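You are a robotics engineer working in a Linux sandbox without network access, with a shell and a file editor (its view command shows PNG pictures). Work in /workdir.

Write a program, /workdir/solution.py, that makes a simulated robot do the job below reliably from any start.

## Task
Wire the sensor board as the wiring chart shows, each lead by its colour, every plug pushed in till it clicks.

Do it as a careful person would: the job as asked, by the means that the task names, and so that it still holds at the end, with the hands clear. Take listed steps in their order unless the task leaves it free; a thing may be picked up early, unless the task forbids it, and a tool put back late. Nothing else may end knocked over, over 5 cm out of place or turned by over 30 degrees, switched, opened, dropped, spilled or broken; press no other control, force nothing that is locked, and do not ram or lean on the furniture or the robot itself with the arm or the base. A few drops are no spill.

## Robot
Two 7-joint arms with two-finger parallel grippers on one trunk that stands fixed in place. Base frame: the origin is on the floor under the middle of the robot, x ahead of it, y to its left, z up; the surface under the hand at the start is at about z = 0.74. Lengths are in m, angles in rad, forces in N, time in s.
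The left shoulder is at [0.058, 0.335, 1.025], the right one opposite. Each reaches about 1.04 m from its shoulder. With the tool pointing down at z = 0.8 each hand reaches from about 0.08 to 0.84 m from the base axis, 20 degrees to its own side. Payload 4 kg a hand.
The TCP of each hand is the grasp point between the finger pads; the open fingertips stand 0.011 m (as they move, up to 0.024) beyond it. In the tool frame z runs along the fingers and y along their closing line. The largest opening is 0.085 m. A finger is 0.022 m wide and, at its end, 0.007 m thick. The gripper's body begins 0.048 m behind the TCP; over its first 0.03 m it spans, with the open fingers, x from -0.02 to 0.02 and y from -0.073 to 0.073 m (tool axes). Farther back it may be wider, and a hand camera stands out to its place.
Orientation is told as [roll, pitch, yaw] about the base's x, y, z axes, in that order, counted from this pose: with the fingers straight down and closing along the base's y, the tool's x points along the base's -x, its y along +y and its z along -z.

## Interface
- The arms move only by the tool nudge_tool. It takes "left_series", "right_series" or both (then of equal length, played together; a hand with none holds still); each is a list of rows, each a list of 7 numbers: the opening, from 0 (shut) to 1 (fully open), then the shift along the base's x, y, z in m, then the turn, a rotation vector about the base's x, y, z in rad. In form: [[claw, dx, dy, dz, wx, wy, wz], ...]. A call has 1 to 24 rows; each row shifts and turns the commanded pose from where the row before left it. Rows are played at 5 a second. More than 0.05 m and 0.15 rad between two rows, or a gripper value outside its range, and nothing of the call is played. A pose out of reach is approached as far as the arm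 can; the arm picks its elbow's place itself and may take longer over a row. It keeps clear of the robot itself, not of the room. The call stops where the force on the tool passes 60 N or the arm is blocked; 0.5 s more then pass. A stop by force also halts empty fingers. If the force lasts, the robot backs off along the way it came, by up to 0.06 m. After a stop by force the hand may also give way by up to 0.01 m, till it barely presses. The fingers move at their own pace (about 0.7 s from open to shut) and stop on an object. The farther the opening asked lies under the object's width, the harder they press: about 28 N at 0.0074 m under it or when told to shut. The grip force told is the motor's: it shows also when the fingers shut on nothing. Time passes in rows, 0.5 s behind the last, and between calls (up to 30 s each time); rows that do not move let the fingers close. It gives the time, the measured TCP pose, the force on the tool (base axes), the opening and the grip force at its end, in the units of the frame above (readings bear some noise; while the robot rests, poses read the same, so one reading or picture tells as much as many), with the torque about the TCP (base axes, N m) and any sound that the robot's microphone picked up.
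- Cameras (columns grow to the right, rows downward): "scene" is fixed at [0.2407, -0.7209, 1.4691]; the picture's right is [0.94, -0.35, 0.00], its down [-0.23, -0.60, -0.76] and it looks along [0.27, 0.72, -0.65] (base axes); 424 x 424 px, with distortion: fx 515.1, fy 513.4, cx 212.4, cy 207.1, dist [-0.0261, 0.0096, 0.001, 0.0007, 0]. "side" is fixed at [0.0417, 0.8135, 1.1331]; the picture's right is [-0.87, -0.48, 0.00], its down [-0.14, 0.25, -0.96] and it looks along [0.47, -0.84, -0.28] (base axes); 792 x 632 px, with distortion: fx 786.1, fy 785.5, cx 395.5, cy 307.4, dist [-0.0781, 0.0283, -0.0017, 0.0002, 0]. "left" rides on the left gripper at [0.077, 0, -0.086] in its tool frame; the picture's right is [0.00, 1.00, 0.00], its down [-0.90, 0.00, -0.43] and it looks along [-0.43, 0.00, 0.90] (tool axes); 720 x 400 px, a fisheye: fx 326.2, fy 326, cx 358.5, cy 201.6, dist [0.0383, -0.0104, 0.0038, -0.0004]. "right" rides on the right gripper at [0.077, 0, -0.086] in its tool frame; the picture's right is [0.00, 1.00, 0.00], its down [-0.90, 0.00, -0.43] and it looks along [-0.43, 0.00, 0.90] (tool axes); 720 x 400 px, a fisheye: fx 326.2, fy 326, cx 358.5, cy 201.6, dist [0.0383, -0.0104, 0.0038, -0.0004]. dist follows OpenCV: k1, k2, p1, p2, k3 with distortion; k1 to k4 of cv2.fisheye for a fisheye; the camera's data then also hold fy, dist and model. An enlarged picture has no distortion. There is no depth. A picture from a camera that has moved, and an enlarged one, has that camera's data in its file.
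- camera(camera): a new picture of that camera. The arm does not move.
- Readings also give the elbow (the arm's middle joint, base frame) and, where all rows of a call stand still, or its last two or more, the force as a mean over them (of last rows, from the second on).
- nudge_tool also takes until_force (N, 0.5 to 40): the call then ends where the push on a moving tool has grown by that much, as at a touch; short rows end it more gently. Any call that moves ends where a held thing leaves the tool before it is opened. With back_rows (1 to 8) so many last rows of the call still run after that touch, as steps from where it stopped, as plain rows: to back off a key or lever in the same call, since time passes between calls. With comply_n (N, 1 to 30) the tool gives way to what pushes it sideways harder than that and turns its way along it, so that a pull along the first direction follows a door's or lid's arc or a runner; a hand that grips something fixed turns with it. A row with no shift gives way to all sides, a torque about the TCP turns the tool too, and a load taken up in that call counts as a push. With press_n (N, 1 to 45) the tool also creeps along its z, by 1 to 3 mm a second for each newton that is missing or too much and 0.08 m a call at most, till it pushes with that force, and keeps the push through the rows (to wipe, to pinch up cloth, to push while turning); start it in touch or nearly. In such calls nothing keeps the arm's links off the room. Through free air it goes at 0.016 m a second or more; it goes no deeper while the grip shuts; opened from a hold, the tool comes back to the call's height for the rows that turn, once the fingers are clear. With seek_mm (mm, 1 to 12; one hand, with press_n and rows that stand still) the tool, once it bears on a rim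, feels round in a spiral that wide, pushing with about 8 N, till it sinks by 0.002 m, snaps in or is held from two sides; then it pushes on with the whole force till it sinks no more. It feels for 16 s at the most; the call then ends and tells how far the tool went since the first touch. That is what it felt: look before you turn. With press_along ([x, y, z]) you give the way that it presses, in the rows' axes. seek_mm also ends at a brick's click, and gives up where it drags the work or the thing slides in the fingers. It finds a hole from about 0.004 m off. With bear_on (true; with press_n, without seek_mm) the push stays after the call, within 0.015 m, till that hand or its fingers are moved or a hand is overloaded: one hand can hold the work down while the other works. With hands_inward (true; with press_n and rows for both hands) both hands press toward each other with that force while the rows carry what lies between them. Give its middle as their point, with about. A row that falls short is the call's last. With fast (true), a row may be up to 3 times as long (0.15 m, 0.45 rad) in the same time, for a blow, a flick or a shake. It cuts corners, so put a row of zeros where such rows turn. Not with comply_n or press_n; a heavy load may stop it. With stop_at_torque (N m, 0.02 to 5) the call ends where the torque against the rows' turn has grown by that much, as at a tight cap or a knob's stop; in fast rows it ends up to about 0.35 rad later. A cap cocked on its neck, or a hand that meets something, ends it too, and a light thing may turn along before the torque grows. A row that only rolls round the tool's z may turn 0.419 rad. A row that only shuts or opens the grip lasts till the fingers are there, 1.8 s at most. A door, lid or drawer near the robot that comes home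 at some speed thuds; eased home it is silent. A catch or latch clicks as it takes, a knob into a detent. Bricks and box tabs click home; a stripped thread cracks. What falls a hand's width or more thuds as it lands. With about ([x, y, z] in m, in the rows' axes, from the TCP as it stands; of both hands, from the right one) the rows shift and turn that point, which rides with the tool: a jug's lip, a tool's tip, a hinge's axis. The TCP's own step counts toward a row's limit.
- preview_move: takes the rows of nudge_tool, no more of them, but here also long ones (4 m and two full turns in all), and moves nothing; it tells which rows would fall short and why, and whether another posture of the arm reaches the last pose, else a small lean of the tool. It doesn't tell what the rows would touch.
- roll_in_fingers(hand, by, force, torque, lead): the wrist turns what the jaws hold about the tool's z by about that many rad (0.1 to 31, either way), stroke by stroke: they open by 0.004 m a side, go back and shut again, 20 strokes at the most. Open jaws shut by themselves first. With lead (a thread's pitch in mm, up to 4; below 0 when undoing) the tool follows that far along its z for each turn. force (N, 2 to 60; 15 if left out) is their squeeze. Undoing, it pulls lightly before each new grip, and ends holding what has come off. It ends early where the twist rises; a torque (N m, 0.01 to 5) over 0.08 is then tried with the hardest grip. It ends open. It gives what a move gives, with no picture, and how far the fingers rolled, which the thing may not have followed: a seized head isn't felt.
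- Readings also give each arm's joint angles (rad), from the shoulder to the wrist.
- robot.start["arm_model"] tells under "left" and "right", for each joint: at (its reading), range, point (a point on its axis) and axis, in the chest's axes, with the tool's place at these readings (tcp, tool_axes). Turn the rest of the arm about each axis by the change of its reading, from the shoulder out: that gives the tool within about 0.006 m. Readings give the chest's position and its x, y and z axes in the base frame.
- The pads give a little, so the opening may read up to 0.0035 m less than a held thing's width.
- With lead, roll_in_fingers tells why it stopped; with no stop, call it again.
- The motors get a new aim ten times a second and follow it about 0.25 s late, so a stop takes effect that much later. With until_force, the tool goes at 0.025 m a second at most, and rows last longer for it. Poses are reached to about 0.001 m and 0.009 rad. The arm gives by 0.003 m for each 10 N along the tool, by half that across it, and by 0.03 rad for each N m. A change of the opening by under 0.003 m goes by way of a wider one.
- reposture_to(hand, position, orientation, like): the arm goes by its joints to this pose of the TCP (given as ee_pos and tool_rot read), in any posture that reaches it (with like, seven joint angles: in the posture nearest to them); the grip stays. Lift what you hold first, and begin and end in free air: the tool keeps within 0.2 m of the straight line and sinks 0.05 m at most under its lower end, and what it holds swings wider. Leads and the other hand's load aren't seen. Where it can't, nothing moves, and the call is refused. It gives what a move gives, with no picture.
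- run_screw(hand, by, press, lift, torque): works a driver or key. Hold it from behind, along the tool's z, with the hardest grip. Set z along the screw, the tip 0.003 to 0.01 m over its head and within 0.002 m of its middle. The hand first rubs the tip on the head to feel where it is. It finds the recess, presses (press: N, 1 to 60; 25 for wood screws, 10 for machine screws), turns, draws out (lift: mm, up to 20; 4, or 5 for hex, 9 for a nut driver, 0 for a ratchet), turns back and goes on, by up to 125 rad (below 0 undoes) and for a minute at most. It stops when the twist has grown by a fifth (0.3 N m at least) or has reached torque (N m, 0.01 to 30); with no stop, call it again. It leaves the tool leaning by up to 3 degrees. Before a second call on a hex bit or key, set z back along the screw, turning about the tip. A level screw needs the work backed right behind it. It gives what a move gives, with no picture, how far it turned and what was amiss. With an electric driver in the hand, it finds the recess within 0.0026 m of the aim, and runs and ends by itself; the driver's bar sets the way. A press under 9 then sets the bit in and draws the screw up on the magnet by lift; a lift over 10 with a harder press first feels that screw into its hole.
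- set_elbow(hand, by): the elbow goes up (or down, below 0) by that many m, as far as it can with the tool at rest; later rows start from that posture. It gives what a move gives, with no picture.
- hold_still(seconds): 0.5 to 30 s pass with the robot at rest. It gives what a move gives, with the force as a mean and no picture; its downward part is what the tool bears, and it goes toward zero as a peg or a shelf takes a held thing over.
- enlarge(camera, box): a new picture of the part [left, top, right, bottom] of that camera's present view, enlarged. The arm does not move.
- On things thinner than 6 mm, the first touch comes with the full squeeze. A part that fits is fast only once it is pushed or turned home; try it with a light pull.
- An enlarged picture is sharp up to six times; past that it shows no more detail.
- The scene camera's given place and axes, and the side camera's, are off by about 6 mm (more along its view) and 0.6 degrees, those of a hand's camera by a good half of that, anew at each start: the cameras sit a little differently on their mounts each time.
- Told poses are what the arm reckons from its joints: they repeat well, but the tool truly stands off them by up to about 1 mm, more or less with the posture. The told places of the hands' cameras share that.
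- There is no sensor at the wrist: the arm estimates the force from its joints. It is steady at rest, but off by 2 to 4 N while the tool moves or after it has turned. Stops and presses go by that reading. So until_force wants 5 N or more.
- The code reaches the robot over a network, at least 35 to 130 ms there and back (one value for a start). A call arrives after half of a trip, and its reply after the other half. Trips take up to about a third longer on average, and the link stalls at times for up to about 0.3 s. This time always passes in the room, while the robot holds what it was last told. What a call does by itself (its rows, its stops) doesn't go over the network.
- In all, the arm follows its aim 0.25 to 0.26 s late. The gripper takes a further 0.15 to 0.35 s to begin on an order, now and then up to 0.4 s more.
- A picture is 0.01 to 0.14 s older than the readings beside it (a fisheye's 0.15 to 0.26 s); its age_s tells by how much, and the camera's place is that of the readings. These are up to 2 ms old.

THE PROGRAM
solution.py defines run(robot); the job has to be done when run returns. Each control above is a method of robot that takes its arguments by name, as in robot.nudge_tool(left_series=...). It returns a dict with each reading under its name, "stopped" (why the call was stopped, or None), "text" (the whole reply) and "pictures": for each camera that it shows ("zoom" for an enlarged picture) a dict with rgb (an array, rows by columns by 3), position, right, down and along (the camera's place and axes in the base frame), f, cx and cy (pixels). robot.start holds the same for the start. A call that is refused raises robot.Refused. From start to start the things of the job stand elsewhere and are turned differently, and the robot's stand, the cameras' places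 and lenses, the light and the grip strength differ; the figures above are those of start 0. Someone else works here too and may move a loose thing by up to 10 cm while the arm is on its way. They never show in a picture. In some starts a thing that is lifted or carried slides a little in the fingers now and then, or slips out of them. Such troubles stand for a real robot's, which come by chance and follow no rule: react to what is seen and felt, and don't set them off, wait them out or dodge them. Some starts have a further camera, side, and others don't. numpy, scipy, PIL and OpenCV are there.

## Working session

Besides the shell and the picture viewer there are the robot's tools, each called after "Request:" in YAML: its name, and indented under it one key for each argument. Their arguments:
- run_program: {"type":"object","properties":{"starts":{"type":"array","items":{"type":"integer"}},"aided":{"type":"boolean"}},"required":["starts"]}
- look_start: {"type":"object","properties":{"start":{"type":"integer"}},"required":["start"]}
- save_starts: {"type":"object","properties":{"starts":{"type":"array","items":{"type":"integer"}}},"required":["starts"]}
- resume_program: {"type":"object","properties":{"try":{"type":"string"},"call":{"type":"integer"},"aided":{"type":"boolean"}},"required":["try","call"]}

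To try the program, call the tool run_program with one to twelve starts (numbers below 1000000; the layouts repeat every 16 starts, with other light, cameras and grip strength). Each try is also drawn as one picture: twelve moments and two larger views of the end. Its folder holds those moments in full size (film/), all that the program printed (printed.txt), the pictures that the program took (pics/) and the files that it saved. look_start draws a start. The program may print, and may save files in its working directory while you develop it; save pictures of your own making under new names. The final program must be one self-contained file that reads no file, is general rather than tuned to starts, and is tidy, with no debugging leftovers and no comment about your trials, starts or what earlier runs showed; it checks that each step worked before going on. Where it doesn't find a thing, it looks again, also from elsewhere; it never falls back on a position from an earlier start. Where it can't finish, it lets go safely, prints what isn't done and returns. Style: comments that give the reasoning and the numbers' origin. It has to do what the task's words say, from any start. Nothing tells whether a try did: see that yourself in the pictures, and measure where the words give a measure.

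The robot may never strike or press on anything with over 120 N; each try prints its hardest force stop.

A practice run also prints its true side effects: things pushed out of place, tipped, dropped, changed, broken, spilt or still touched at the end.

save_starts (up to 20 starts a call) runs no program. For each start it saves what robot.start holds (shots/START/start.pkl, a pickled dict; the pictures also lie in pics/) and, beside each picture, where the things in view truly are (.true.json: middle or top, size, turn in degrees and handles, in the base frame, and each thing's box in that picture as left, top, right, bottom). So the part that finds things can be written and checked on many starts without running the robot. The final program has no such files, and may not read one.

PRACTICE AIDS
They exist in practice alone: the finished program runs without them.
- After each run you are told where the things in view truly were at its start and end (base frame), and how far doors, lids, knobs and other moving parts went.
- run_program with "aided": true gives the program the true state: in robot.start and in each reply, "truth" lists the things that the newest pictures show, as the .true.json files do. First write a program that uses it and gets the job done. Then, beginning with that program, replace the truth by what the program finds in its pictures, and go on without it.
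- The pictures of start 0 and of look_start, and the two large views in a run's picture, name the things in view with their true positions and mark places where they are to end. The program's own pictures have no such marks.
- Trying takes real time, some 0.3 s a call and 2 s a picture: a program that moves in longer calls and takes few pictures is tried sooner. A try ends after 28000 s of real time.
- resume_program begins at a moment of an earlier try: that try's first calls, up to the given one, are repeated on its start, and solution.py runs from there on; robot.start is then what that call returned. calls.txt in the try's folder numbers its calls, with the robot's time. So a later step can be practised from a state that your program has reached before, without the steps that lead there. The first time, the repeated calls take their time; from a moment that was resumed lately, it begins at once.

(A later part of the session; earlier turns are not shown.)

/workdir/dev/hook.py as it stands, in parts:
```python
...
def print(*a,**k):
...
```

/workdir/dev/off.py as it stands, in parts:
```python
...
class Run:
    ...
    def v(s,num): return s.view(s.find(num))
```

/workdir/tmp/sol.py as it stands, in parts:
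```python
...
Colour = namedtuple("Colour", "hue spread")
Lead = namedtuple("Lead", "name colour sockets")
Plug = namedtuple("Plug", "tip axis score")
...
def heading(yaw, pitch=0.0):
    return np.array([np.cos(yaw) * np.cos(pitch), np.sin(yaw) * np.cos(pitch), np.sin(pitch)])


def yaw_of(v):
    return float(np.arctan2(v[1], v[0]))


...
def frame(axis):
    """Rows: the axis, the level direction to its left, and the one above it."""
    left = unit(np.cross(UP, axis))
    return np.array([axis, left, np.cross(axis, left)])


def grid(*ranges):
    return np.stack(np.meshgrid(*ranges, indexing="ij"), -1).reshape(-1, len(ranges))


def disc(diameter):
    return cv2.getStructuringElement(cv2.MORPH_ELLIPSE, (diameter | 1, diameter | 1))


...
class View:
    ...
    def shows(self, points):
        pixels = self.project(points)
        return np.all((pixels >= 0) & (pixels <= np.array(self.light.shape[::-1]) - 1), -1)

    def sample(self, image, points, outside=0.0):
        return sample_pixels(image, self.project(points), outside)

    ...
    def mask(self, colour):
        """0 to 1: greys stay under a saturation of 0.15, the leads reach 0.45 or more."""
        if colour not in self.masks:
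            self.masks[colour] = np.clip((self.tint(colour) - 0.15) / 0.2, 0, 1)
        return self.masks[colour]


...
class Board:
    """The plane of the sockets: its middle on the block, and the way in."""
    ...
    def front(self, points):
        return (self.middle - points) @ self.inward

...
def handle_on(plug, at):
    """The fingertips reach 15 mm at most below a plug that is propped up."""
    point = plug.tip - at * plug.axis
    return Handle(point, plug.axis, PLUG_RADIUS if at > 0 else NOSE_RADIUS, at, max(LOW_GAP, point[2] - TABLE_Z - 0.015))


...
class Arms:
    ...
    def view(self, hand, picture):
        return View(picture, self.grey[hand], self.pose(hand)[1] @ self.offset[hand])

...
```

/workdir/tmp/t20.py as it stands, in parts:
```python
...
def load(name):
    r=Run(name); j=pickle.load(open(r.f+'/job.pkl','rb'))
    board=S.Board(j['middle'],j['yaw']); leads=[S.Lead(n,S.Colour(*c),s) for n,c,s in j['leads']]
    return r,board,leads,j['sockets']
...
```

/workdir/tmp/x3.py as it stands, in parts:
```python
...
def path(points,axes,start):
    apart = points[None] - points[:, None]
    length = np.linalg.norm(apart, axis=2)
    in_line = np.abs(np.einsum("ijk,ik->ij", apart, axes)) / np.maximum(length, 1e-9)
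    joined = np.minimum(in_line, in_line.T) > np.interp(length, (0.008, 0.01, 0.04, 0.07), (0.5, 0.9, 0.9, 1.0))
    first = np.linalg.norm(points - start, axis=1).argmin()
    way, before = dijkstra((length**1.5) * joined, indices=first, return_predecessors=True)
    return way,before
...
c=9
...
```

View /workdir/tmp/m2.png

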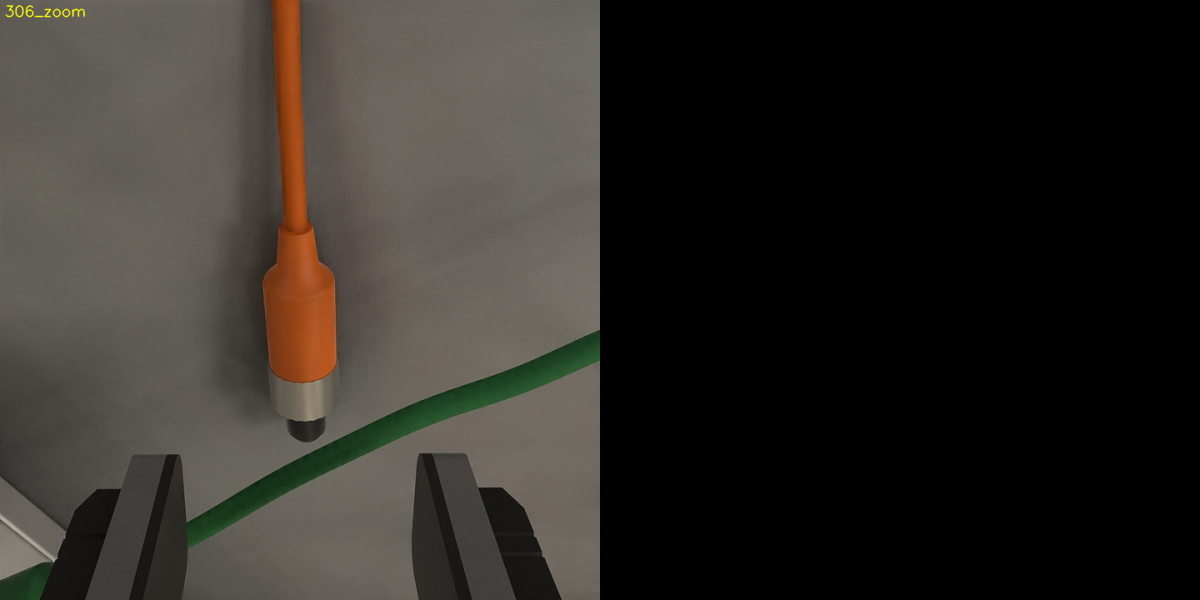

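View /workdir/tmp/m.png

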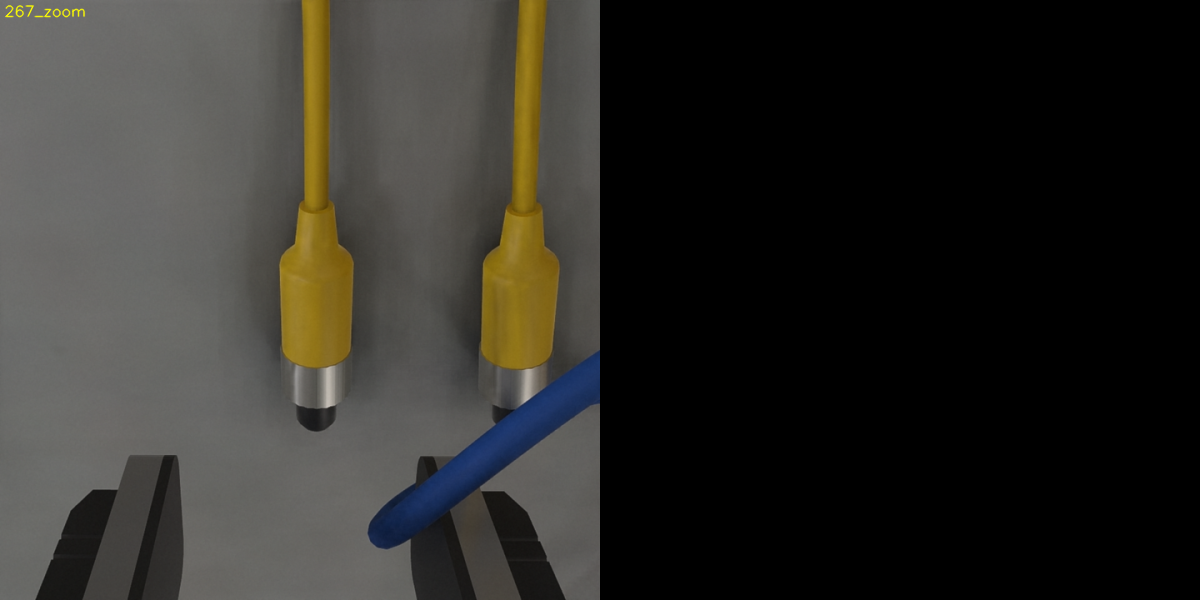

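```bash
cd /workdir; ls runs | tr '\n' ' ' | cut -c1-3000; echo; sed -n 1,146p src/b_view.py
```

```text
002_start0 003_start0 004_start0 006_start0 007_start0 007_start10 007_start7 008_start0 009_start0 010_start1 010_start2 010_start3 010_start4 010_start5 010_start6 010_start8 010_start9 011_start11 011_start12 011_start13 011_start14 011_start15 011_start16 011_start23 011_start26 012_start0 013_start0 013_start1 013_start14 013_start3 014_start14 014_start2 014_start3 014_start4 015_start10 015_start11 015_start12 015_start5 015_start6 015_start7 015_start8 015_start9 016_start5 017_start13 017_start15 017_start32 017_start33 017_start37 017_start39 017_start42 017_start46 018_start15 018_start37 018_start46 018_start49 018_start50 018_start51 018_start52 018_start54 019_start15 019_start37 019_start46 019_start51 020_start100 020_start101 020_start102 020_start103 020_start104 020_start105 020_start106 020_start107 020_start108 020_start109 020_start110 020_start111 021_start100 021_start101 021_start103 021_start104 021_start105 021_start106 021_start107 021_start110 022_start112 022_start113 022_start114 022_start115 022_start116 022_start117 022_start118 022_start119 022_start120 022_start121 022_start122 022_start123 023_start120 024_start108 024_start112 024_start124 024_start125 024_start126 024_start127 024_start128 024_start129 024_start130 024_start131 024_start132 024_start133 025_start131 026_start128 027_start128 028_start134 028_start135 028_start136 028_start137 028_start138 028_start139 028_start140 028_start141 028_start142 028_start143 028_start144 028_start145 


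# ---------------------------------------------------------------- pictures

class View:
    """A hand camera's picture, white-balanced so that the table reads about 1."""

    def __init__(self, picture, grey, shift=(0.0, 0.0, 0.0)):
        self.picture = picture
        self.origin = np.asarray(picture["position"], float) + shift
        self.axes = np.array([picture[k] for k in ("right", "down", "along")], float)
        self.focal = np.array([picture["f"], picture.get("fy", picture["f"])])
        self.centre = np.array([picture["cx"], picture["cy"]])
        self.fisheye = picture.get("model") == "fisheye"
        rgb = cv2.GaussianBlur(picture["rgb"].astype(np.float32), (0, 0), 0.6)
        self.rgb = rgb = rgb / np.asarray(grey, np.float32)
        self.light = rgb.mean(2)
        self.value = rgb.max(2)
        self.hue = cv2.cvtColor(rgb, cv2.COLOR_RGB2HSV)[..., 0]
        # The added 0.1 keeps the grain of dark pixels from passing for colour.
        self.saturation = (self.value - rgb.min(2)) / (self.value + 0.1)
        self.masks = {}

    def _stretch(self, angle):
        return 1 + sum(k * angle ** (2 * i + 2) for i, k in enumerate(self.picture["dist"]))

    def project(self, points):
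        c = (np.asarray(points) - self.origin) @ self.axes.T
        if self.fisheye:
            r = np.maximum(np.hypot(c[..., 0], c[..., 1]), 1e-9)
            angle = np.arctan2(r, c[..., 2])
            scale = angle * self._stretch(np.minimum(angle, 1.5)) / r
        else:
            scale = 1 / np.maximum(c[..., 2], 1e-4)
        return c[..., :2] * scale[..., None] * self.focal + self.centre

    def rays(self, pixels):
        q = (np.asarray(pixels, float) - self.centre) / self.focal
        depth = np.ones(q.shape[:-1])
        if self.fisheye:
            r = np.maximum(np.linalg.norm(q, axis=-1), 1e-9)
            angle = r
            for _ in range(6):
                angle = r / self._stretch(angle)
            q, depth = q * (np.sin(angle) / r)[..., None], np.cos(angle)
        return unit(np.concatenate([q, depth[..., None]], -1)) @ self.axes

    def on_plane(self, pixels, point, normal):
        rays = self.rays(pixels)
        return self.origin + rays * ((point - self.origin) @ normal / (rays @ normal))[..., None]

    def shows(self, points):
        pixels = self.project(points)
        return np.all((pixels >= 0) & (pixels <= np.array(self.light.shape[::-1]) - 1), -1)

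    def sample(self, image, points, outside=0.0):
        return sample_pixels(image, self.project(points), outside)

    def colours(self, points):
        return np.stack([self.sample(self.rgb[..., channel], points) for channel in range(3)], -1)

    def tint(self, colour):
        """Saturation where the hue is this colour's."""
        return self.saturation * np.clip((colour.spread - hues_apart(self.hue, colour.hue)) / 4 + 0.5, 0, 1)

    def mask(self, colour):
        """0 to 1: greys stay under a saturation of 0.15, the leads reach 0.45 or more."""
        if colour not in self.masks:
            self.masks[colour] = np.clip((self.tint(colour) - 0.15) / 0.2, 0, 1)
        return self.masks[colour]


def hues_apart(one, other):
    return np.abs((one - other + 180) % 360 - 180)


def colour_among(hue, others):
    """A colour reaches half way to the next hue on either side, and 25 degrees at most."""
    above, below = (min([25.0] + [side * (each - hue) % 360 / 2 for each in others]) for side in (1, -1))
    return Colour(float(hue + (above - below) / 2), float(above + below) / 2)


def sample_pixels(image, pixels, outside=0.0):
    return ndimage.map_coordinates(image, [pixels[..., 1], pixels[..., 0]], order=1, cval=outside)


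def sheet(corner, across, down, width, height, step):
    """Points of a flat sheet, as rows by columns by 3, for a rectified picture."""
    columns = np.arange(0, width, step)[None, :, None] * across
    rows = np.arange(0, height, step)[:, None, None] * down
    return corner + columns + rows


def square(middle, half):
    """A level sheet round a point, at 1 mm a pixel."""
    return sheet(middle - [half, half, 0], [1, 0, 0], [0, 1, 0], 2 * half, 2 * half, 0.001)


def table_grey(picture):
    """The table fills the upper middle of the picture when the hand points down."""
    rgb = picture["rgb"]
    height, width = rgb.shape[:2]
    pixels = rgb[height // 20:height // 2, width // 6:-width // 6].reshape(-1, 3).astype(float)
    plain = (pixels.min(1) > 0.7 * pixels.max(1)) & (pixels.max(1) > 50)
    return np.median(pixels[plain] if plain.any() else pixels, 0)


def pad_edges(opening):
    """Edges of the open pads in the tool frame: points, their direction and the
    way to the brighter side. A pad is 22 by 37.5 mm and ends 11 mm beyond the
    TCP; its light back plate lies 1.5 to 6.9 mm behind the gripping face."""
    y = opening / 2
    edges = (((0.011, y + 0.0015, -0.0243), (0.011, y + 0.0015, 0.007), (0, 1, 0), 12),
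             ((0.011, y + 0.0069, -0.0243), (0.011, y + 0.0069, -0.004), (0, -1, 0), 10),
             ((0.011, y + 0.0025, -0.0263), (0.011, y + 0.0059, -0.0263), (0, 0, 1), 5),
             ((-0.0105, y, -0.02), (-0.0105, y, 0.006), (-1, 0, 0), 10),
             ((-0.007, y, 0.011), (0.007, y, 0.011), (0, 0, 1), 8))
    one = np.array([(p, unit(np.subtract(b, a)), bright)
                    for a, b, bright, count in edges for p in np.linspace(a, b, count)])
    return np.concatenate([one, one * [1, -1, 1]]).transpose(1, 0, 2)


def camera_offset(view, tcp, rot, opening):
    """How far the camera truly sits from its told place (tool frame), and the
    fit's quality, 0 to 1. The told place is off by several mm, which is more
    than a socket forgives; the pads in the picture show by how much."""
    points, along, bright = pad_edges(opening)
    base, ahead, aside = (view.project(tcp + p @ rot.T)
                          for p in (points, points + 1e-4 * along, points + 1e-4 * bright))
    normal = unit((ahead - base)[:, ::-1] * [-1, 1])
    normal *= np.sign(np.sum(normal * (aside - base), 1))[:, None]
    sharp = np.log(view.light + 0.06)

    def contrast(offset_mm, image):
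        pixels = view.project(tcp + (points - offset_mm[..., None, :] / 1000) @ rot.T)
        step = sample_pixels(image, pixels + normal) - sample_pixels(image, pixels - normal)
        return np.tanh(step / 0.4).mean(-1)

    # The search spans four times the stated error; blurring widens its basin.
    coarse = grid(np.arange(-10, 11.0), np.arange(-10, 11.0), np.arange(-16, 17.0))
    blurred = cv2.GaussianBlur(sharp, (0, 0), 1.7)
    best = coarse[np.argmax(contrast(coarse, blurred))]
    simplex = best + np.vstack([np.zeros(3), 0.6 * np.eye(3)])
    fit = minimize(lambda mm: -contrast(mm, sharp), best, method="Nelder-Mead",
                   options={"initial_simplex": simplex, "xatol": 0.02, "fatol": 1e-4})
    return fit.x / 1000, -fit.fun
```

```bash
cd /workdir; cat > tmp/z1.py <<'EOF'
"""airborne cables over gripped plugs, and what came of the grip"""
import sys; sys.path[:0]=['/workdir/dev','/workdir/tmp']
from ov import *
from multiprocessing import Pool
def one(name):
    out=[]
    try: r=Run(name); j=pickle.load(open(r.f+'/job.pkl','rb'))
    except Exception as e: return out
    board=S.Board(j['middle'],j['yaw'])
    leads=[S.Lead(l[0],S.Colour(*l[1]),l[2]) for l in j['leads']]
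    lines=open(r.f+'/trace.txt').read().split('\n')
    nums=[int(l.split()[0]) for l in lines if l[:1].isdigit() and l.split()[0].isdigit() and 'REFUSED' not in l]
    idx={nums[n-1]:i for i,(n,h,f,_) in enumerate(r.shots)}
    cams=[]
    for k,l in enumerate(lines):
        m=re.match(r'(\d+) camera',l)
        if m: cams.append(int(m.group(1)))
        if not l.startswith('## plug_in'): continue
        e=next((q for q in range(k+1,len(lines)) if lines[q].startswith(('   > table','## plug_in','## shift','## relay','## check','## push'))),len(lines))
        seg=lines[k:e]
        enl=[int(x.split()[0]) for x in seg if re.match(r'\d+ enlarge',x)]
        fit=[x for x in seg if 'fit_lying_plug' in x and 'Plug' in x]
        if not enl or not fit: continue
        m=re.search(r'tip \[(.*?)\] yaw (\S+) pitch (\S+)',fit[0])
        tip=np.array(eval('['+m.group(1)+']')); ax=S.heading(np.radians(float(m.group(2))),np.radians(float(m.group(3))))
        lead=[x for x in leads if x.name in l.split(',')[1]][0]
        V=[r.view(idx[c]) for c in cams[-2:]]; C=r.view(idx[enl[0]])
        h=S.handle_on(S.Plug(tip,ax,1),0.034)
        F=S.frame(S.heading(S.yaw_of(ax)))
        loc=S.grid(np.arange(-0.035,0.03,0.001),np.arange(-0.03,0.0301,0.001),np.arange(0.008,0.13,0.003))
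        P=h.point+loc@F
        rec={}
        for o in leads:
            a=np.all([v.sample(cv2.dilate(v.mask(o.colour),S.disc(3)),P,1.0)>0.5 for v in V],0)
            seen=np.any([v.shows(P) for v in V],0); a&=seen
            both=np.all([v.shows(P) for v in V],0)
            b=C.sample(C.mask(o.colour),P,1.0)>0.9
            rec[o.name[-1]]=(loc[a].astype(np.float32),b[a],both[a],C.shows(P)[a])
        txt=' '.join(seg)
        tags=[t for t,kx in (('pop','pop'),('R','no room'),('D','way down'),('W','shut to'),('slip','slipped'),('SQ','squarely'),('NC','not click'),('MB','meet the board'),('ok','clicked'),('NB','too near')) if kx in txt]
        sq=[seg[q+1] for q in range(len(seg)-1) if seg[q].startswith('## squeeze')]
        fz=float(re.search(r'F \[.*?, .*?, (.*?)\]',sq[0]).group(1)) if sq else None
        out.append(dict(run=name,call=enl[0],lead=lead.name[-1],rec=rec,tags=tags,fz=fz,front=board.front(h.point),cams=cams[-2:]))
    return out
if __name__=='__main__':
    names=[n for n in sorted(os.listdir('/workdir/runs')) if n[:3] in sys.argv[1:]]
    with Pool(2) as p: res=sum(p.map(one,names,1),[])
    pickle.dump(res,open('tmp/z1.pkl','wb')); print(len(res))
EOF
time python3 tmp/z1.py 021 022 024 028
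```

```text
530
real	7m32.544s
user	14m26.680s
sys	0m3.901s
```

```bash
cd /workdir; cat > tmp/z2.py <<'EOF'
import pickle,numpy as np,collections
R=pickle.load(open('tmp/z1.pkl','rb'))
def score(x,three=True,al=(-.014,.02),asd=.019,own=False,lo=0.011):
    best=0,0,''
    for k,(loc,b,both,sh) in x['rec'].items():
        if k==x['lead'] and not own: continue
        m=(loc[:,0]>al[0]+.23*loc[:,2]*-1)&(loc[:,0]<al[1]-.23*loc[:,2])&(np.abs(loc[:,1])<asd)&(loc[:,2]>lo)
        if three: m&=b
        m&=both|(three&sh)
        if not m.any(): continue
        z=np.round(loc[m,2]*1000).astype(int); c=np.bincount(z)
        if c.max()>best[0]: best=int(c.max()),int(c.argmax()),k
    return best
if __name__=='__main__':
  n=collections.Counter()
  for x in R:
    s3=score(x); s2=score(x,False)
    bad=set(x['tags'])-{'ok','NC','MB'}
    n[(s3[0]>15,s2[0]>30,bool(bad))]+=1
    if s3[0]>15 or 'pop' in x['tags'] or 'D' in x['tags'] or 'W' in x['tags']: print(x['run'][:3],x['run'][9:],x['call'],x['lead'],f"f{x['front']*1000:.0f}",s3,s2,x['fz'],' '.join(x['tags']))
  print(n)
EOF
python3 tmp/z2.py
```

```text
021 100 305 5 f184 (107, 14, '3') (232, 17, '3') -0.1 ok
021 101 164 5 f104 (38, 29, '1') (92, 35, '1') -0.1 ok
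021 101 182 6 f250 (70, 20, '5') (105, 26, '5') None R
021 103 78 1 f240 (140, 86, '3') (188, 86, '3') None R
021 103 123 6 f264 (52, 89, '3') (55, 83, '3') 0.7 slip
021 103 235 5 f224 (143, 14, '1') (215, 14, '1') None R
021 103 244 4 f86 (82, 38, '1') (150, 35, '1') None R
021 103 253 5 f272 (57, 95, '1') (177, 14, '1') None R
021 103 351 5 f227 (100, 14, '1') (148, 14, '1') None R
021 103 403 5 f116 (127, 26, '3') (378, 17, '3') None R
021 104 228 1 f75 (36, 23, '3') (106, 23, '3') None R
021 105 241 1 f147 (154, 95, '3') (182, 89, '3') 1.5 ok
021 107 45 4 f167 (17, 77, '5') (43, 17, '5') -0.3 ok
021 110 122 5 f205 (74, 14, '4') (267, 14, '4') 0.0 ok
022 113 129 1 f163 (27, 14, '4') (27, 14, '4') 5.6 ok
022 113 148 4 f96 (159, 41, '1') (279, 38, '1') None D
022 113 397 5 f167 (49, 74, '4') (322, 35, '4') -2.5 pop ok
022 113 437 4 f144 (119, 17, '1') (169, 17, '1') 0.5 ok
022 113 456 5 f233 (50, 14, '4') (88, 14, '4') None R
022 113 485 5 f172 (148, 35, '4') (269, 35, '4') None R
022 113 495 5 f172 (149, 35, '4') (250, 32, '4') None R
022 114 87 1 f231 (30, 104, '3') (62, 92, '3') 0.8 ok
022 114 168 5 f171 (40, 14, '1') (143, 14, '4') None R
022 114 219 4 f128 (60, 26, '5') (100, 23, '5') 0.5 ok
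022 115 122 3 f198 (30, 14, '1') (30, 14, '1') None R
022 115 132 3 f159 (151, 17, '1') (207, 14, '1') None R
022 115 142 5 f233 (68, 14, '4') (108, 14, '4') 1.8 slip
022 116 251 5 f264 (0, 0, '') (33, 35, '4') None D
022 116 368 5 f135 (41, 14, '6') (182, 14, '6') 2.2 ok
022 118 65 6 f273 (87, 101, '3') (87, 101, '3') 4.2 ok
022 119 106 6 f263 (41, 95, '3') (41, 95, '3') 0.3 ok
022 119 230 5 f119 (155, 32, '3') (297, 38, '3') 0.8 ok
022 121 130 6 f114 (38, 32, '4') (92, 29, '4') 0.3 ok
022 122 66 4 f126 (51, 50, '6') (61, 50, '6') None R
022 122 117 1 f163 (181, 32, '3') (315, 35, '3') None R
022 122 168 4 f90 (114, 38, '6') (165, 38, '6') None R
022 122 228 4 f103 (96, 50, '5') (243, 50, '5') None D
024 108 94 1 f240 (45, 14, '5') (62, 14, '5') -0.7 ok
024 112 169 3 f143 (95, 17, '5') (195, 20, '5') None R
024 112 179 1 f149 (41, 101, '5') (41, 101, '5') 0.1 ok
024 124 194 5 f205 (153, 20, '4') (327, 23, '4') 1.1 ok
024 124 245 5 f170 (125, 14, '3') (249, 14, '3') 1.1 ok
024 125 28 1 f98 (73, 113, '3') (73, 113, '3') 1.5 MB
024 125 177 1 f116 (188, 23, '4') (307, 23, '4') None R
024 125 187 1 f158 (61, 35, '3') (75, 38, '3') None R
024 125 220 1 f116 (98, 35, '4') (175, 35, '4') 5.0 ok
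024 125 242 1 f153 (159, 17, '4') (291, 20, '4') 5.2 ok
024 125 294 5 f215 (49, 14, '6') (126, 14, '4') None R
024 126 241 6 f275 (18, 92, '4') (48, 44, '4') 0.2 SQ
024 127 24 4 f74 (268, 116, '3') (268, 116, '3') 2.1 ok
024 127 211 5 f229 (25, 14, '4') (55, 14, '4') 4.3 slip
024 128 87 6 f170 (106, 113, '4') (106, 113, '4') -0.6 ok
024 128 218 3 f212 (17, 77, '1') (83, 68, '1') 0.5 slip
024 128 454 3 f98 (26, 68, '1') (62, 44, '1') None R
024 128 754 3 f98 (29, 65, '1') (52, 44, '1') None R
024 128 814 3 f98 (22, 65, '1') (60, 41, '1') None R
024 129 163 4 f98 (42, 29, '6') (99, 26, '6') 2.0 SQ
024 129 317 5 f275 (34, 14, '1') (121, 14, '1') None R
024 129 346 5 f262 (31, 80, '6') (56, 53, '4') -3.1 ok
024 130 23 3 f174 (111, 128, '1') (111, 128, '1') 0.7 ok
024 130 188 4 f125 (57, 20, '5') (209, 14, '5') None R
024 130 198 4 f87 (91, 32, '5') (171, 29, '5') None R
024 130 250 4 f125 (38, 20, '5') (214, 14, '5') None R
024 130 260 4 f86 (69, 32, '5') (174, 29, '5') None R
024 131 186 5 f153 (0, 0, '') (0, 0, '') None D
024 131 923 6 f154 (77, 17, '5') (92, 17, '5') -0.3 ok
024 132 207 5 f224 (89, 14, '4') (148, 20, '4') None R
024 132 240 5 f100 (130, 14, '3') (198, 17, '3') 0.7 ok
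024 133 232 6 f132 (132, 20, '5') (184, 20, '5') None R
028 134 64 6 f275 (85, 98, '3') (85, 98, '3') 0.2 ok
028 135 137 6 f138 (41, 89, '1') (49, 38, '1') 0.9 ok
028 136 106 6 f82 (116, 53, '4') (158, 47, '4') 1.3 ok
028 137 146 1 f155 (205, 95, '3') (245, 89, '3') -1.1 ok
028 137 231 5 f121 (102, 14, '3') (181, 14, '3') 0.8 ok
028 138 230 5 f160 (97, 14, '3') (148, 14, '3') 2.5 ok
028 139 226 6 f198 (43, 128, '3') (43, 128, '3') 0.1 ok
028 140 26 4 f49 (71, 95, '3') (116, 59, '3') 1.1 ok
028 140 178 6 f169 (31, 14, '3') (36, 14, '3') 0.6 ok
028 140 197 5 f231 (52, 14, '1') (137, 14, '1') None D
028 141 27 1 f97 (93, 113, '3') (93, 113, '3') -1.7 MB
028 141 170 5 f126 (64, 14, '4') (113, 14, '4') -0.2 ok
028 141 189 1 f171 (214, 95, '3') (221, 95, '3') None R
028 141 199 1 f171 (32, 14, '5') (36, 14, '5') None R
028 141 228 1 f123 (106, 23, '5') (205, 23, '5') 3.0 ok
028 141 270 3 f168 (19, 14, '5') (97, 14, '5') None R
028 141 280 3 f204 (19, 14, '5') (20, 14, '5') None R
028 141 290 3 f168 (17, 14, '5') (78, 14, '5') None R
028 141 300 3 f204 (18, 14, '5') (18, 14, '5') None R
028 142 143 3 f182 (138, 23, '5') (218, 20, '5') -0.6 NC
028 142 266 4 f92 (0, 0, '') (0, 0, '') 11.6 pop SQ
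028 142 327 6 f129 (18, 20, '1') (29, 23, '1') -0.8 ok
028 143 24 4 f73 (413, 113, '3') (413, 113, '3') -0.5 ok
028 143 211 1 f210 (153, 14, '4') (297, 14, '4') -0.6 ok
028 143 230 3 f197 (108, 68, '1') (162, 65, '1') -0.2 pop ok
028 143 439 5 f154 (113, 23, '4') (197, 26, '4') 0.4 ok
028 144 287 3 f150 (136, 14, '1') (253, 14, '1') 2.8 ok
028 145 46 3 f98 (120, 104, '1') (124, 14, '1') 1.6 ok
028 145 154 4 f98 (73, 35, '6') (128, 35, '6') -1.8 pop ok
028 145 185 6 f105 (36, 38, '1') (146, 41, '1') 0.9 ok
028 145 245 5 f245 (17, 119, '1') (17, 119, '1') -0.3 ok
Counter({(False, False, False): 375, (True, True, True): 46, (True, True, False): 45, (False, False, True): 29, (False, True, False): 22, (False, True, True): 7, (True, False, False): 3, (True, False, True): 3})
```

```bash
cd /workdir; cat src/c_board.py src/h_survey.py
```

```text
# ---------------------------------------------------------------- the board

class Board:
    """The plane of the sockets: its middle on the block, and the way in."""

    def __init__(self, middle, yaw):
        self.middle = np.array([middle[0], middle[1], SOCKET_Z])
        self.yaw = yaw
        self.inward, self.left, _ = frame(heading(yaw))

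    def point(self, front, left, z):
        return self.middle - front * self.inward + left * self.left + (z - SOCKET_Z) * UP

    def front(self, points):
        return (self.middle - points) @ self.inward

    def leftward(self, points):
        return (points - self.middle) @ self.left

    @classmethod
    def through(cls, sockets, middle):
        slope, at = np.polyfit(sockets[:, 1], sockets[:, 0], 1)
        return cls([at + slope * middle[1], middle[1]], float(np.arctan(-slope)))


def find_block(view):
    """Rough middle of the junction block, the one large yellow thing (210 mm
    long), or None. Rectified at 70 mm over the table, the mean of its height."""
    step = 0.003
    points = sheet(np.array([0.3, -0.6, TABLE_Z + 0.07]), [1, 0, 0], [0, 1, 0], 0.7, 1.2, step)
    yellow = (view.sample(view.mask(BLOCK_YELLOW), points) > 0.5).astype(np.uint8)
    yellow = cv2.morphologyEx(cv2.morphologyEx(yellow, cv2.MORPH_CLOSE, disc(3)), cv2.MORPH_OPEN, disc(9))
    patches = blobs(yellow, 0.004 / step ** 2)
    if not patches:
        return None
    column, row = patches[0].mean(0).round().astype(int)
    return points[row, column]


def roundness(image, step):
    """For each pixel, the share of the variation within 10.5 mm that depends on
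    the radius alone. A socket is a hole in a printed ring, so it scores near 1
    on a face of any colour, also black on black."""
    reach = int(0.0105 / step)
    radius = np.hypot(*np.mgrid[-reach:reach + 1, -reach:reach + 1])
    width = max(1.0, 0.0008 / step)
    inside = (radius <= reach).astype(np.float32)
    total, count = cv2.filter2D(image, -1, inside), inside.sum()
    spread = cv2.filter2D(image * image, -1, inside) - total ** 2 / count
    explained = -total ** 2 / count
    for low in np.arange(0, reach, width):
        ring = inside * ((radius >= low) & (radius < low + width))
        explained += cv2.filter2D(image, -1, ring) ** 2 / ring.sum()
    # The floor, a contrast of 6 %, keeps grain on a plain face from scoring.
    return explained / (spread + count * 0.06 ** 2)


def find_sockets(view, board, around, half_width, half_height):
    """Sockets in a window of the board's plane, as (point, score), best first."""
    step, rim = 0.0005, 0.011
    corner = around + (half_width + rim) * board.left + (half_height + rim) * UP
    points = sheet(corner, -board.left, -UP, 2 * (half_width + rim), 2 * (half_height + rim), step)
    face = np.log(view.sample(view.value, points, 1.0) + 0.1).astype(np.float32)
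    score = roundness(face, step)
    # The hole is darker than what lies round it.
    score[cv2.blur(face, (9, 9)) > cv2.blur(face, (37, 37))] = 0
    peaks = (score == ndimage.maximum_filter(score, 31)) & (score > 0.76)
    edge = int(rim / step)
    found = []
    for row, column in np.argwhere(peaks[edge:-edge, edge:-edge]) + edge:
        lines = (score[row, column - 1:column + 2], score[row - 1:row + 2, column])
        right, down = ((a - c) / (2 * (a - 2 * b + c) - 1e-9) for a, b, c in lines)
        found.append((points[row, column] - step * (right * board.left + down * UP), score[row, column]))
    return sorted(found, key=lambda f: -f[1])


def sockets_in_view(view, board, left, half_width, half_height):
    """Sockets seen from above; their known height gives their depth."""
    found = find_sockets(view, board, board.point(0, left, SOCKET_Z), half_width, half_height)
    return [view.on_plane(view.project(point), SOCKET_Z * UP, UP) for point, _ in found]


def pick_ports(points):
    """Six of the points that stand in a row at the ports' pitch, left to right."""
    points = np.array(points).reshape(-1, 3)
    for first in points:
        for last in points[points[:, 1] < first[1]]:
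            if abs(np.linalg.norm(last - first) / (PORT_COUNT - 1) - PORT_PITCH) < 0.0015:
                apart = np.linalg.norm(np.linspace(first, last, PORT_COUNT)[:, None] - points, axis=2)
                if apart.min(1).max() < 0.003:
                    return points[apart.argmin(1)]
    return None


# ---------------------------------------------------------------- reading

def runs_of(flags):
    edges = np.flatnonzero(np.diff(np.r_[0, flags.astype(int), 0]))
    return list(zip(edges[::2], edges[1::2]))


def ink_of(view, points):
    """Black print on white paper in a rectified patch, 0 to 1. A lead that
    hangs before the print is coloured, and so is left out."""
    value = view.sample(view.value, points, 1.0)
    ink = np.clip((0.85 - value / np.percentile(value, 85)) / 0.35, 0, 1)
    ink *= view.sample(view.saturation, points) < 0.3
    # What is dark at the patch's ends lies beyond the paper's edge.
    _, labels = cv2.connectedComponents((ink > 0.25).astype(np.uint8))
    return ink * ~np.isin(labels, np.r_[0, labels[:, 0], labels[:, -1]])


def word_picture(ink):
    """The lines of print set in a row, in a fixed size, ready for correlation.
    Chart and labels use one typeface, so names are compared without spelling them."""
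    lines = [ink[a:b] for a, b in runs_of((ink > 0.4).sum(1) >= 0.03 * ink.shape[1])]
    tallest = max((len(line) for line in lines), default=0)
    parts = []
    for line in (line for line in lines if len(line) > max(0.6 * tallest, 5)):
        columns = np.flatnonzero((line > 0.4).sum(0) >= 2)
        if len(columns) > 5:
            line = line[:, columns[0]:columns[-1] + 1].astype(np.float32)
            # A space between words is about 0.45 of the letters' height.
            parts += [cv2.resize(line, (max(1, round(line.shape[1] * 20 / len(line))), 20)), np.zeros((20, 9))]
    if not parts:
        return None
    word = cv2.resize(np.hstack(parts[:-1]), (160, 20), interpolation=cv2.INTER_AREA)
    word = cv2.GaussianBlur(word, (0, 0), 2.0, sigmaY=1.2)
    return unit((word - word.mean()).ravel())


def read_label(view, board, socket):
    """A device's label is 66 mm wide and spans 13 to 38 mm over its socket."""
    corner = socket + 0.032 * board.left + 0.0372 * UP
    return word_picture(ink_of(view, sheet(corner, -board.left, -UP, 0.064, 0.023, 0.00025)))


def chart_marks(saturation, step):
    """In a roughly upright picture of the chart: the middles of its six discs,
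    top first, and its coloured bars as (left end, right end); or None."""
    discs, bars = [], []
    for patch in blobs(saturation > 0.28, 0.0002 / step ** 2):
        middle, sides, _ = cv2.minAreaRect(patch.astype(np.float32))
        short, long = np.sort(sides) * step
        # Discs measure about 30 mm and bars 200 by 7 mm, give or take a third.
        if 0.018 < short and long < min(1.4 * short, 0.05):
            discs.append(np.array(middle))
        elif 0.12 < long < 0.3 and short < 0.016 and len(patch) * step ** 2 > 0.6 * short * long:
            along = np.linalg.svd(patch - middle, full_matrices=False)[2][0]
            bars.append(middle + np.outer([-1, 1], along * np.sign(along[0])) * long / step / 2)
    # The discs stand in one column; anything else that is round stands off it.
    discs = [d for d in discs if sum(abs(d[0] - e[0]) < 0.04 / step for e in discs) >= PORT_COUNT]
    return (np.array(sorted(discs, key=lambda d: d[1])), bars) if len(discs) == PORT_COUNT else None


def read_chart(view, board):
    """The chart's rows as (port index, hue, name picture), or None. A row is a
    yellow disc with the port's number, counted from the top, a bar in the
    lead's colour and the device's name; a port that stays free has no bar."""
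    # The chart leans back by about 30 degrees behind the block. This plane is
    # only a guess that sets the print upright; the bars give the exact frame.
    step = 0.0007
    down = -(np.cos(0.52) * UP + np.sin(0.52) * board.inward)
    corner = board.point(-CHART_BEHIND, 0.5, CHART_Z) - 0.26 * down
    marks = chart_marks(view.sample(view.saturation, sheet(corner, -board.left, down, 1.0, 0.52, step)), step)
    if marks is None:
        return None
    discs, ends = marks[0], {}
    for bar in marks[1]:
        apart = np.linalg.norm(discs - bar[0], axis=1)
        if apart.min() < 0.8 * np.linalg.norm(discs[1] - discs[0]):
            ends[int(apart.argmin())] = bar
    if len(ends) < 2:
        return None
    frame_of_chart = cv2.findHomography(np.array([[(0, i), (1, i)] for i in ends], float).reshape(-1, 2),
                                        np.array(list(ends.values())).reshape(-1, 2))[0]

    def cell(across, rows):
        """Points at these places: across in bar lengths, down in rows."""
        pixels = cv2.perspectiveTransform(np.dstack(np.meshgrid(across, rows)), frame_of_chart)
        return corner + step * (pixels[..., :1] * -board.left + pixels[..., 1:] * down)

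    rows = []
    for port in range(PORT_COUNT):
        bar = cell(np.linspace(0.1, 0.9, 80), [float(port)])
        if port in ends:
            turn = view.sample(np.exp(1j * np.radians(view.hue)), bar).mean()
            # The name fills the last column, which is nearly as wide as a bar is long.
            print_area = cell(np.linspace(1.02, 1.85, 360), port + np.linspace(-0.55, 0.2, 70))
            name = word_picture(ink_of(view, print_area)) if view.shows(print_area).all() else None
            rows.append((port, np.degrees(np.angle(turn)) % 360, name))
        elif np.mean(view.sample(view.saturation, bar) > 0.28) > 0.1:
            return None
    return None if any(name is None for _, _, name in rows) else rows


def match_names(names, labels):
    """For each name the index of its label."""
    if len(labels) < len(names):
        raise Setback("not all devices on the chart were found on the rail")
    likeness = np.array(names) @ np.array(labels).T
    rows, columns = linear_sum_assignment(-likeness)
    # Equal words correlate by 0.7 or more, different ones by under 0.3. One
    # label may be partly covered, if it is the only one that is left over.
    if np.sum(likeness[rows, columns] < 0.55) > (len(labels) == len(names)):
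        raise Setback("the devices' labels do not clearly match the chart")
    return list(columns)


# ---------------------------------------------------------------- the survey

def look_at_face(arms, hand, board, left, front=0.19, height=0.17):
    """The camera looks down on the sockets at about 45 degrees, clear of the fingers."""
    arms.call_up(hand)
    place = board.point(front, left, SOCKET_Z + height)
    arms.move(hand, camera_pose(place, tool_rot(board.yaw, 0.42)), opening=MAX_OPENING, settle=True)


class Survey:
    """Finds the board and its sockets, and reads from the chart what joins what."""

    def __init__(self, arms):
        self.arms = arms
        self.board = None
        self.leads = []
        self.sockets = {}

    def prepare(self):
        arms = self.arms
        start = arms.robot.start["pictures"]
        good = {hand: arms.calibrate(hand, start[hand]) for hand in HANDS}
        blocks = [find_block(arms.view(hand, start[hand])) for hand in HANDS]
        for hand in HANDS:
            if not good[hand]:
                arms.move(hand, (mirrored(FLIP_PLACE, hand), tool_rot(0.0)), settle=True)
                if not arms.calibrate(hand, arms.robot.camera(camera=hand)["pictures"][hand]):
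                    raise GiveUp(f"the {hand} camera does not show its fingers clearly")
            arms.flip(hand)
        return [b for b in blocks if b is not None]

    def find_ports(self, guesses):
        arms = self.arms
        for attempt in range(4):
            if attempt >= len(guesses):
                hand = HANDS[attempt % 2]
                arms.call_up(hand)
                arms.move(hand, (mirrored(np.array([0.46, 0.08, 1.08]), hand), tool_rot(0.0, 0.15)), settle=True)
                guess = find_block(arms.look(hand))
            else:
                guess = guesses[attempt]
            if guess is None:
                continue
            # The yellow patch's middle lies some 15 mm behind the front face.
            board = Board(guess - [0.015, 0, 0], 0.0)
            hand = HANDS[(int(guess[1] < 0) + attempt) % 2]
            look_at_face(arms, hand, board, 0.0)
            view = arms.look(hand)
            ports = pick_ports(sockets_in_view(view, board, 0.0, 0.16, 0.045))
            if ports is not None:
                board = Board.through(ports, ports.mean(0))
                ports = pick_ports(sockets_in_view(view, board, 0.0, 0.11, 0.008))
            if ports is not None:
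                self.board = Board.through(ports, ports.mean(0))
                return ports
        raise Setback("the junction block's ports were not found")

    def find_chart(self, first):
        """The white chart can overexpose a camera, which falsifies the hues. So the
        camera comes first that shows the table nearest to mid grey."""
        arms, board = self.arms, self.board
        hand = min(HANDS, key=lambda h: abs(np.mean(arms.grey[h]) - 120))
        places = [(0.0, 0.16, 1.2), (-0.12, 0.18, 1.22), (0.12, 0.18, 1.22), (0.0, 0.22, 1.22), (0.0, 0.1, 1.15)]
        for left, front, z in places[first:] + places[:first]:
            arms.call_up(hand)
            pose = camera_pose(board.point(front, left, z), tool_rot(board.yaw, 0.72))
            if arms.can_reach(hand, pose):
                arms.move(hand, pose, settle=True)
                rows = read_chart(arms.zoom(hand, board.point(-CHART_BEHIND, left, CHART_Z), 400), board)
                if rows:
                    return rows, hand
            hand = other(hand)
        raise Setback("the wiring chart could not be read")

    def find_devices(self, first_hand, front, height):
        """The devices' sockets and labels; each hand looks along its side of the rail."""
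        arms, board = self.arms, self.board
        sockets, labels = [], []
        for hand in (first_hand, other(first_hand)):
            left = DEVICES_AT * SIDE[hand]
            look_at_face(arms, hand, board, left, front, height)
            view = arms.zoom(hand, board.point(0, left, SOCKET_Z + 0.01), 390)
            for socket in sockets_in_view(view, board, left, 0.16, 0.012):
                label = read_label(view, board, socket)
                if label is not None:
                    sockets.append(socket)
                    labels.append(label)
        return sockets, labels

    def make(self):
        guesses, ports = self.prepare(), None
        for attempt, (front, height) in enumerate(((0.2, 0.17), (0.2, 0.21), (0.17, 0.18), (0.23, 0.19))):
            try:
                ports = self.find_ports(guesses[attempt:]) if ports is None else ports
                rows, hand = self.find_chart(attempt)
                devices, labels = self.find_devices(hand, front, height)
                order = match_names([name for _, _, name in rows], labels)
                break
            except (*SETBACKS, self.arms.robot.Refused) as setback:
                print(f"Setback: {setback}.")
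        else:
            raise GiveUp("the board could not be surveyed")
        # The whole row of sockets gives the board's direction better than the block.
        board = self.board = Board.through(np.vstack([ports, devices]), ports.mean(0))
        for (port, hue, _), device in zip(rows, order):
            # The ports are numbered from the left, as printed on the block.
            ends = {f"port {port + 1}": ports[port], f"the device for port {port + 1}": devices[device]}
            self.sockets.update({name: board.point(0, board.leftward(p), SOCKET_Z) for name, p in ends.items()})
            colour = colour_among(hue, [row[1] for row in rows if row[0] != port])
            self.leads.append(Lead(f"lead {port + 1}", colour, tuple(ends)))
            print(f"Chart: the lead of hue {hue:.0f} joins port {port + 1} to the device "
                  f"{board.leftward(devices[device]):+.3f} m left of the block.")
```

```bash
cd /workdir; cat src/d_plug.py
```

```text
# ---------------------------------------------------------------- plugs

def plug_template():
    """Patches of a lying plug as (distance from the tip, sideways) and their
    weights: body, boot, then collar and flanks, which lack the colour."""
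    patches = ((np.linspace(0.026, 0.041, 6), (-0.005, -0.002, 0.002, 0.005), 0.6),
               (np.linspace(0.046, 0.062, 6), (-0.001, 0.001), 0.25),
               (np.linspace(0.012, 0.018, 3), (-0.004, 0, 0.004), -0.3),
               (np.linspace(0.026, 0.041, 4), (-0.0115, 0.0115), -0.25),
               (np.linspace(0.051, 0.058, 3), (-0.0075, 0.0075), -0.15))
    points = [grid(along, across) for along, across, _ in patches]
    return np.vstack(points), np.concatenate([np.full(len(p), w / len(p)) for p, (_, _, w) in zip(points, patches)])


def find_plugs(view, colour, area, z=LYING_Z):
    """Loose plugs of one colour on the rectified area (1 mm a pixel), best first.
    The body is three times as thick as the cable; the dark nose gives the sense."""
    area = area + (z - area[0, 0, 2]) * UP
    mask, tint = view.mask(colour), view.tint(colour)
    thick = cv2.filter2D(view.sample(mask, area), -1, disc(13) / disc(13).sum())
    peaks = np.argwhere((thick == ndimage.maximum_filter(thick, 13)) & (thick > 0.55))
    peaks = sorted(peaks, key=lambda p: -thick[tuple(p)])
    template, weights = plug_template()
    nose = grid(np.linspace(0.002, 0.008, 4), (-0.002, 0, 0.002))
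    dark = np.clip((0.7 - view.value) / 0.25, 0, 1) * (1 - mask)
    poses = grid(np.radians(np.arange(0, 360, 6)), np.arange(0.024, 0.043, 0.002), np.arange(-0.003, 0.0031, 0.0015))
    axis = np.c_[np.cos(poses[:, 0]), np.sin(poses[:, 0]), np.zeros(len(poses))]
    left = np.cross(UP, axis)
    found, tried = [], []
    for peak in peaks:
        middle = area[tuple(peak)]
        if len(tried) == 12 or any(np.linalg.norm(middle - t) < 0.008 for t in tried):
            continue
        tried.append(middle)
        tips = middle + poses[:, 1:2] * axis + poses[:, 2:] * left

        def seen(image, patch):
            return view.sample(image, tips[:, None] - patch[:, :1] * axis[:, None] + patch[:, 1:] * left[:, None])

        score = seen(mask, template) @ weights + 0.3 * seen(dark, nose).mean(1)
        best = score.argmax()
        # Blur lets a cable that ends behind something pass for a plug. Measured at
        # half its colour's strength it is under 11 mm wide, a plug 14 mm or more.
        body = view.sample(tint, sheet(tips[best] - 0.026 * axis[best] + 0.012 * left[best], -left[best], -axis[best], 0.024, 0.016, 0.001))
        thin = excess(13 - np.median(np.sum(body > body.max() / 2, 1)))
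        found.append(Plug(tips[best], axis[best], score[best] / 1.15 - 0.06 * thin))
    plugs = []
    for plug in sorted(found, key=lambda p: -p.score):
        if plug.score > 0.58 and all(np.linalg.norm(body_of(plug) - body_of(p)) > 0.012 for p in plugs):
            plugs.append(plug)
    return plugs


def body_of(plug):
    return plug.tip - BODY_AT * plug.axis


def outline(view, tip, axis):
    """The coloured part's outline as this camera sees it: points in the plug's
    frame, and their outward normals in the picture."""
    turn = np.linspace(0, 2 * np.pi, 48, endpoint=False)
    stations = PLUG_PROFILE + ((PLUG_LENGTH, CABLE_RADIUS + 0.0003), (0.07, CABLE_RADIUS + 0.0003))
    rings = [np.c_[np.full(48, -s), r * np.cos(turn), r * np.sin(turn)] for s, r in stations]
    pieces = []
    for ring_pair in list(zip(rings[:3], rings[1:4])) + [rings[4:]]:
        local = np.vstack(ring_pair)
        pixels = view.project(tip + local @ frame(axis)).astype(np.float32)
        hull = cv2.convexHull(pixels, returnPoints=False).ravel()
        pieces.append((local[hull], pixels[hull]))
    points, normals = [], []
    for index, (local, pixels) in enumerate(pieces[:3]):
        others = [p for i, (_, p) in enumerate(pieces) if i != index]
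        for a in range(len(local)):
            edge = pixels[a] - pixels[a - 1]
            normal = np.array([edge[1], -edge[0]]) / max(np.linalg.norm(edge), 1e-6)
            normal *= np.sign(normal @ (pixels[a] - pixels.mean(0)))
            count = max(1, round(np.linalg.norm(local[a] - local[a - 1]) / 0.001))
            for share in (np.arange(count) + 0.5) / count:
                beyond = tuple(map(float, pixels[a - 1] + share * edge + 0.3 * normal))
                if all(cv2.pointPolygonTest(other, beyond, False) < 0 for other in others):
                    points.append(local[a - 1] + share * (local[a] - local[a - 1]))
                    normals.append(normal)
    return np.array(points), np.array(normals)


def fit_plug(view, colour, guess, slack, start=None, search=0.004, half_width=1.0):
    """The pose whose outline meets the colour's edges in an enlarged picture
    taken from behind. slack is the guess's doubt: along, sideways, up, yaw and
    pitch; the search begins that many (start) off it. Edges more than half_width
    beside the axis are left out. The score is the share of the outline that
    found its edge."""
    tint = cv2.GaussianBlur(view.tint(colour), (0, 0), 1.0)
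    axes, middle = frame(guess.axis), body_of(guess)
    per_metre = view.focal[0] / np.linalg.norm(middle - view.origin)
    # A sixth unknown is how far the colour bleeds over its edge: 0.06 mm or so.
    slack = np.r_[slack, 0.00007]

    def pose(x):
        axis = heading(x[3], x[4]) @ axes
        return middle + x[:3] @ axes + BODY_AT * axis, axis

    def seen(x, local):
        tip, axis = pose(x)
        return view.project(tip + local @ frame(axis))

    x, score = np.zeros(6) if start is None else np.r_[start, 0.0], 0.0
    for reach in (search, 0.6 * search, 0.0015, 0.001, 0.0007):
        local, normals = outline(view, *pose(x))
        keep = np.abs(local[:, 1]) < half_width
        local, normals = local[keep], normals[keep]
        pixels = seen(x, local)
        steps = np.linspace(-1, 1, 41) * reach * per_metre
        line = pixels[:, None] + steps[:, None] * normals[:, None]
        gap = max(1.5, 0.2 * reach * per_metre) * normals[:, None]
        drop = sample_pixels(tint, line - gap) - sample_pixels(tint, line + gap)
        # Near the strongest drop the response is flat, so take its middle.
        near = np.abs(steps - steps[drop.argmax(1)][:, None]) <= np.linalg.norm(gap[0])
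        weight = np.clip(drop - 0.6 * drop.max(1, keepdims=True), 1e-9, None) * near
        edge = (weight @ steps) / weight.sum(1)
        sure = np.clip(drop.max(1) / 0.2 - 0.25, 0, 1)

        def misses(x):
            return (np.sum((seen(x, local) - pixels) * normals, 1) - edge) / per_metre + 0.00006 + x[5]

        # Neighbouring points err together, so each counts as if 0.5 mm in doubt.
        x = x + slack * least_squares(lambda d: np.r_[sure * misses(x + slack * d) / 0.0005, x / slack + d],
                                      np.zeros(6), loss="soft_l1", f_scale=0.6, max_nfev=20).x
        score = np.mean((sure > 0.5) & (np.abs(misses(x)) < 0.0005))
    return Plug(*pose(x), score)


def fit_lying_plug(view, colour, guess):
    """The plug that lies within 35 mm of the guess, or None."""
    near = [p for p in find_plugs(view, colour, square(body_of(guess), 0.04)) if p.axis @ guess.axis > 0.8]
    if not near:
        return None
    rough = min(near, key=lambda p: np.linalg.norm(body_of(p) - body_of(guess)))
    plug = fit_plug(view, colour, rough, (0.005, 0.004, 0.002, 0.2, 0.06))
    if plug.score < 0.55:
        return None
    # Height and pitch are in doubt by 0.8 mm and 0.025 rad; a plug within three
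    # times that of lying flat does lie flat, as does one that would dip into the table.
    if body_of(plug)[2] - LYING_Z < 0.0025 and plug.axis[2] < 0.075:
        axis = heading(yaw_of(plug.axis))
        body = view.on_plane(view.project(body_of(plug)), LYING_Z * UP, UP)
        return Plug(body + BODY_AT * axis, axis, plug.score)
    return plug


def fit_held_plug(view, colour, guess):
    """As fit_plug, for a plug between the pads. They fix it sideways, but it may
    have slid along itself or tipped, so the best overlap is searched first. The
    pads mirror the colour, so the edges next to them are left out."""
    inside = grid(np.linspace(0.024, 0.042, 7), (-0.005, 0, 0.005), (0.005,))
    inside = np.vstack([inside, grid(np.linspace(0.047, 0.054, 4), (-0.002, 0.002), (0.0,))])
    outside = np.vstack([grid((0.013, 0.016, 0.019), (-0.003, 0, 0.003), (0.007,)),
                         grid((0.053, 0.056, 0.059), (-0.0056, 0.0056), (0.0,))])
    mask, axes = view.mask(colour), frame(guess.axis)

    def overlap(slide, pitch):
        axis = heading(0.0, pitch) @ axes
        tip = body_of(guess) + slide * guess.axis + BODY_AT * axis
        filled, spilled = (view.sample(mask, tip + (p * [-1, 1, 1]) @ frame(axis)).mean() for p in (inside, outside))
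        return filled - 0.7 * spilled - 0.1 * abs(pitch) - 2 * abs(slide)

    slide, pitch = max(grid(np.arange(-0.02, 0.0201, 0.001), np.arange(-0.6, 0.61, 0.1)), key=lambda x: overlap(*x))
    return fit_plug(view, colour, guess, (0.003, 0.0005, 0.001, 0.02, 0.06), [slide, 0, 0, 0, pitch], 0.0025, 0.0058)


def shows_plugged(view, board, lead, socket):
    """The socket's ring is hidden, and the lead's colour stands where body and boot
    should be, though other cables may pass before them."""
    points = socket - np.linspace(0.012, 0.036, 13)[:, None] * board.inward
    return not find_sockets(view, board, socket, 0.005, 0.005) and view.sample(view.mask(lead.colour), points).mean() > 0.3
```

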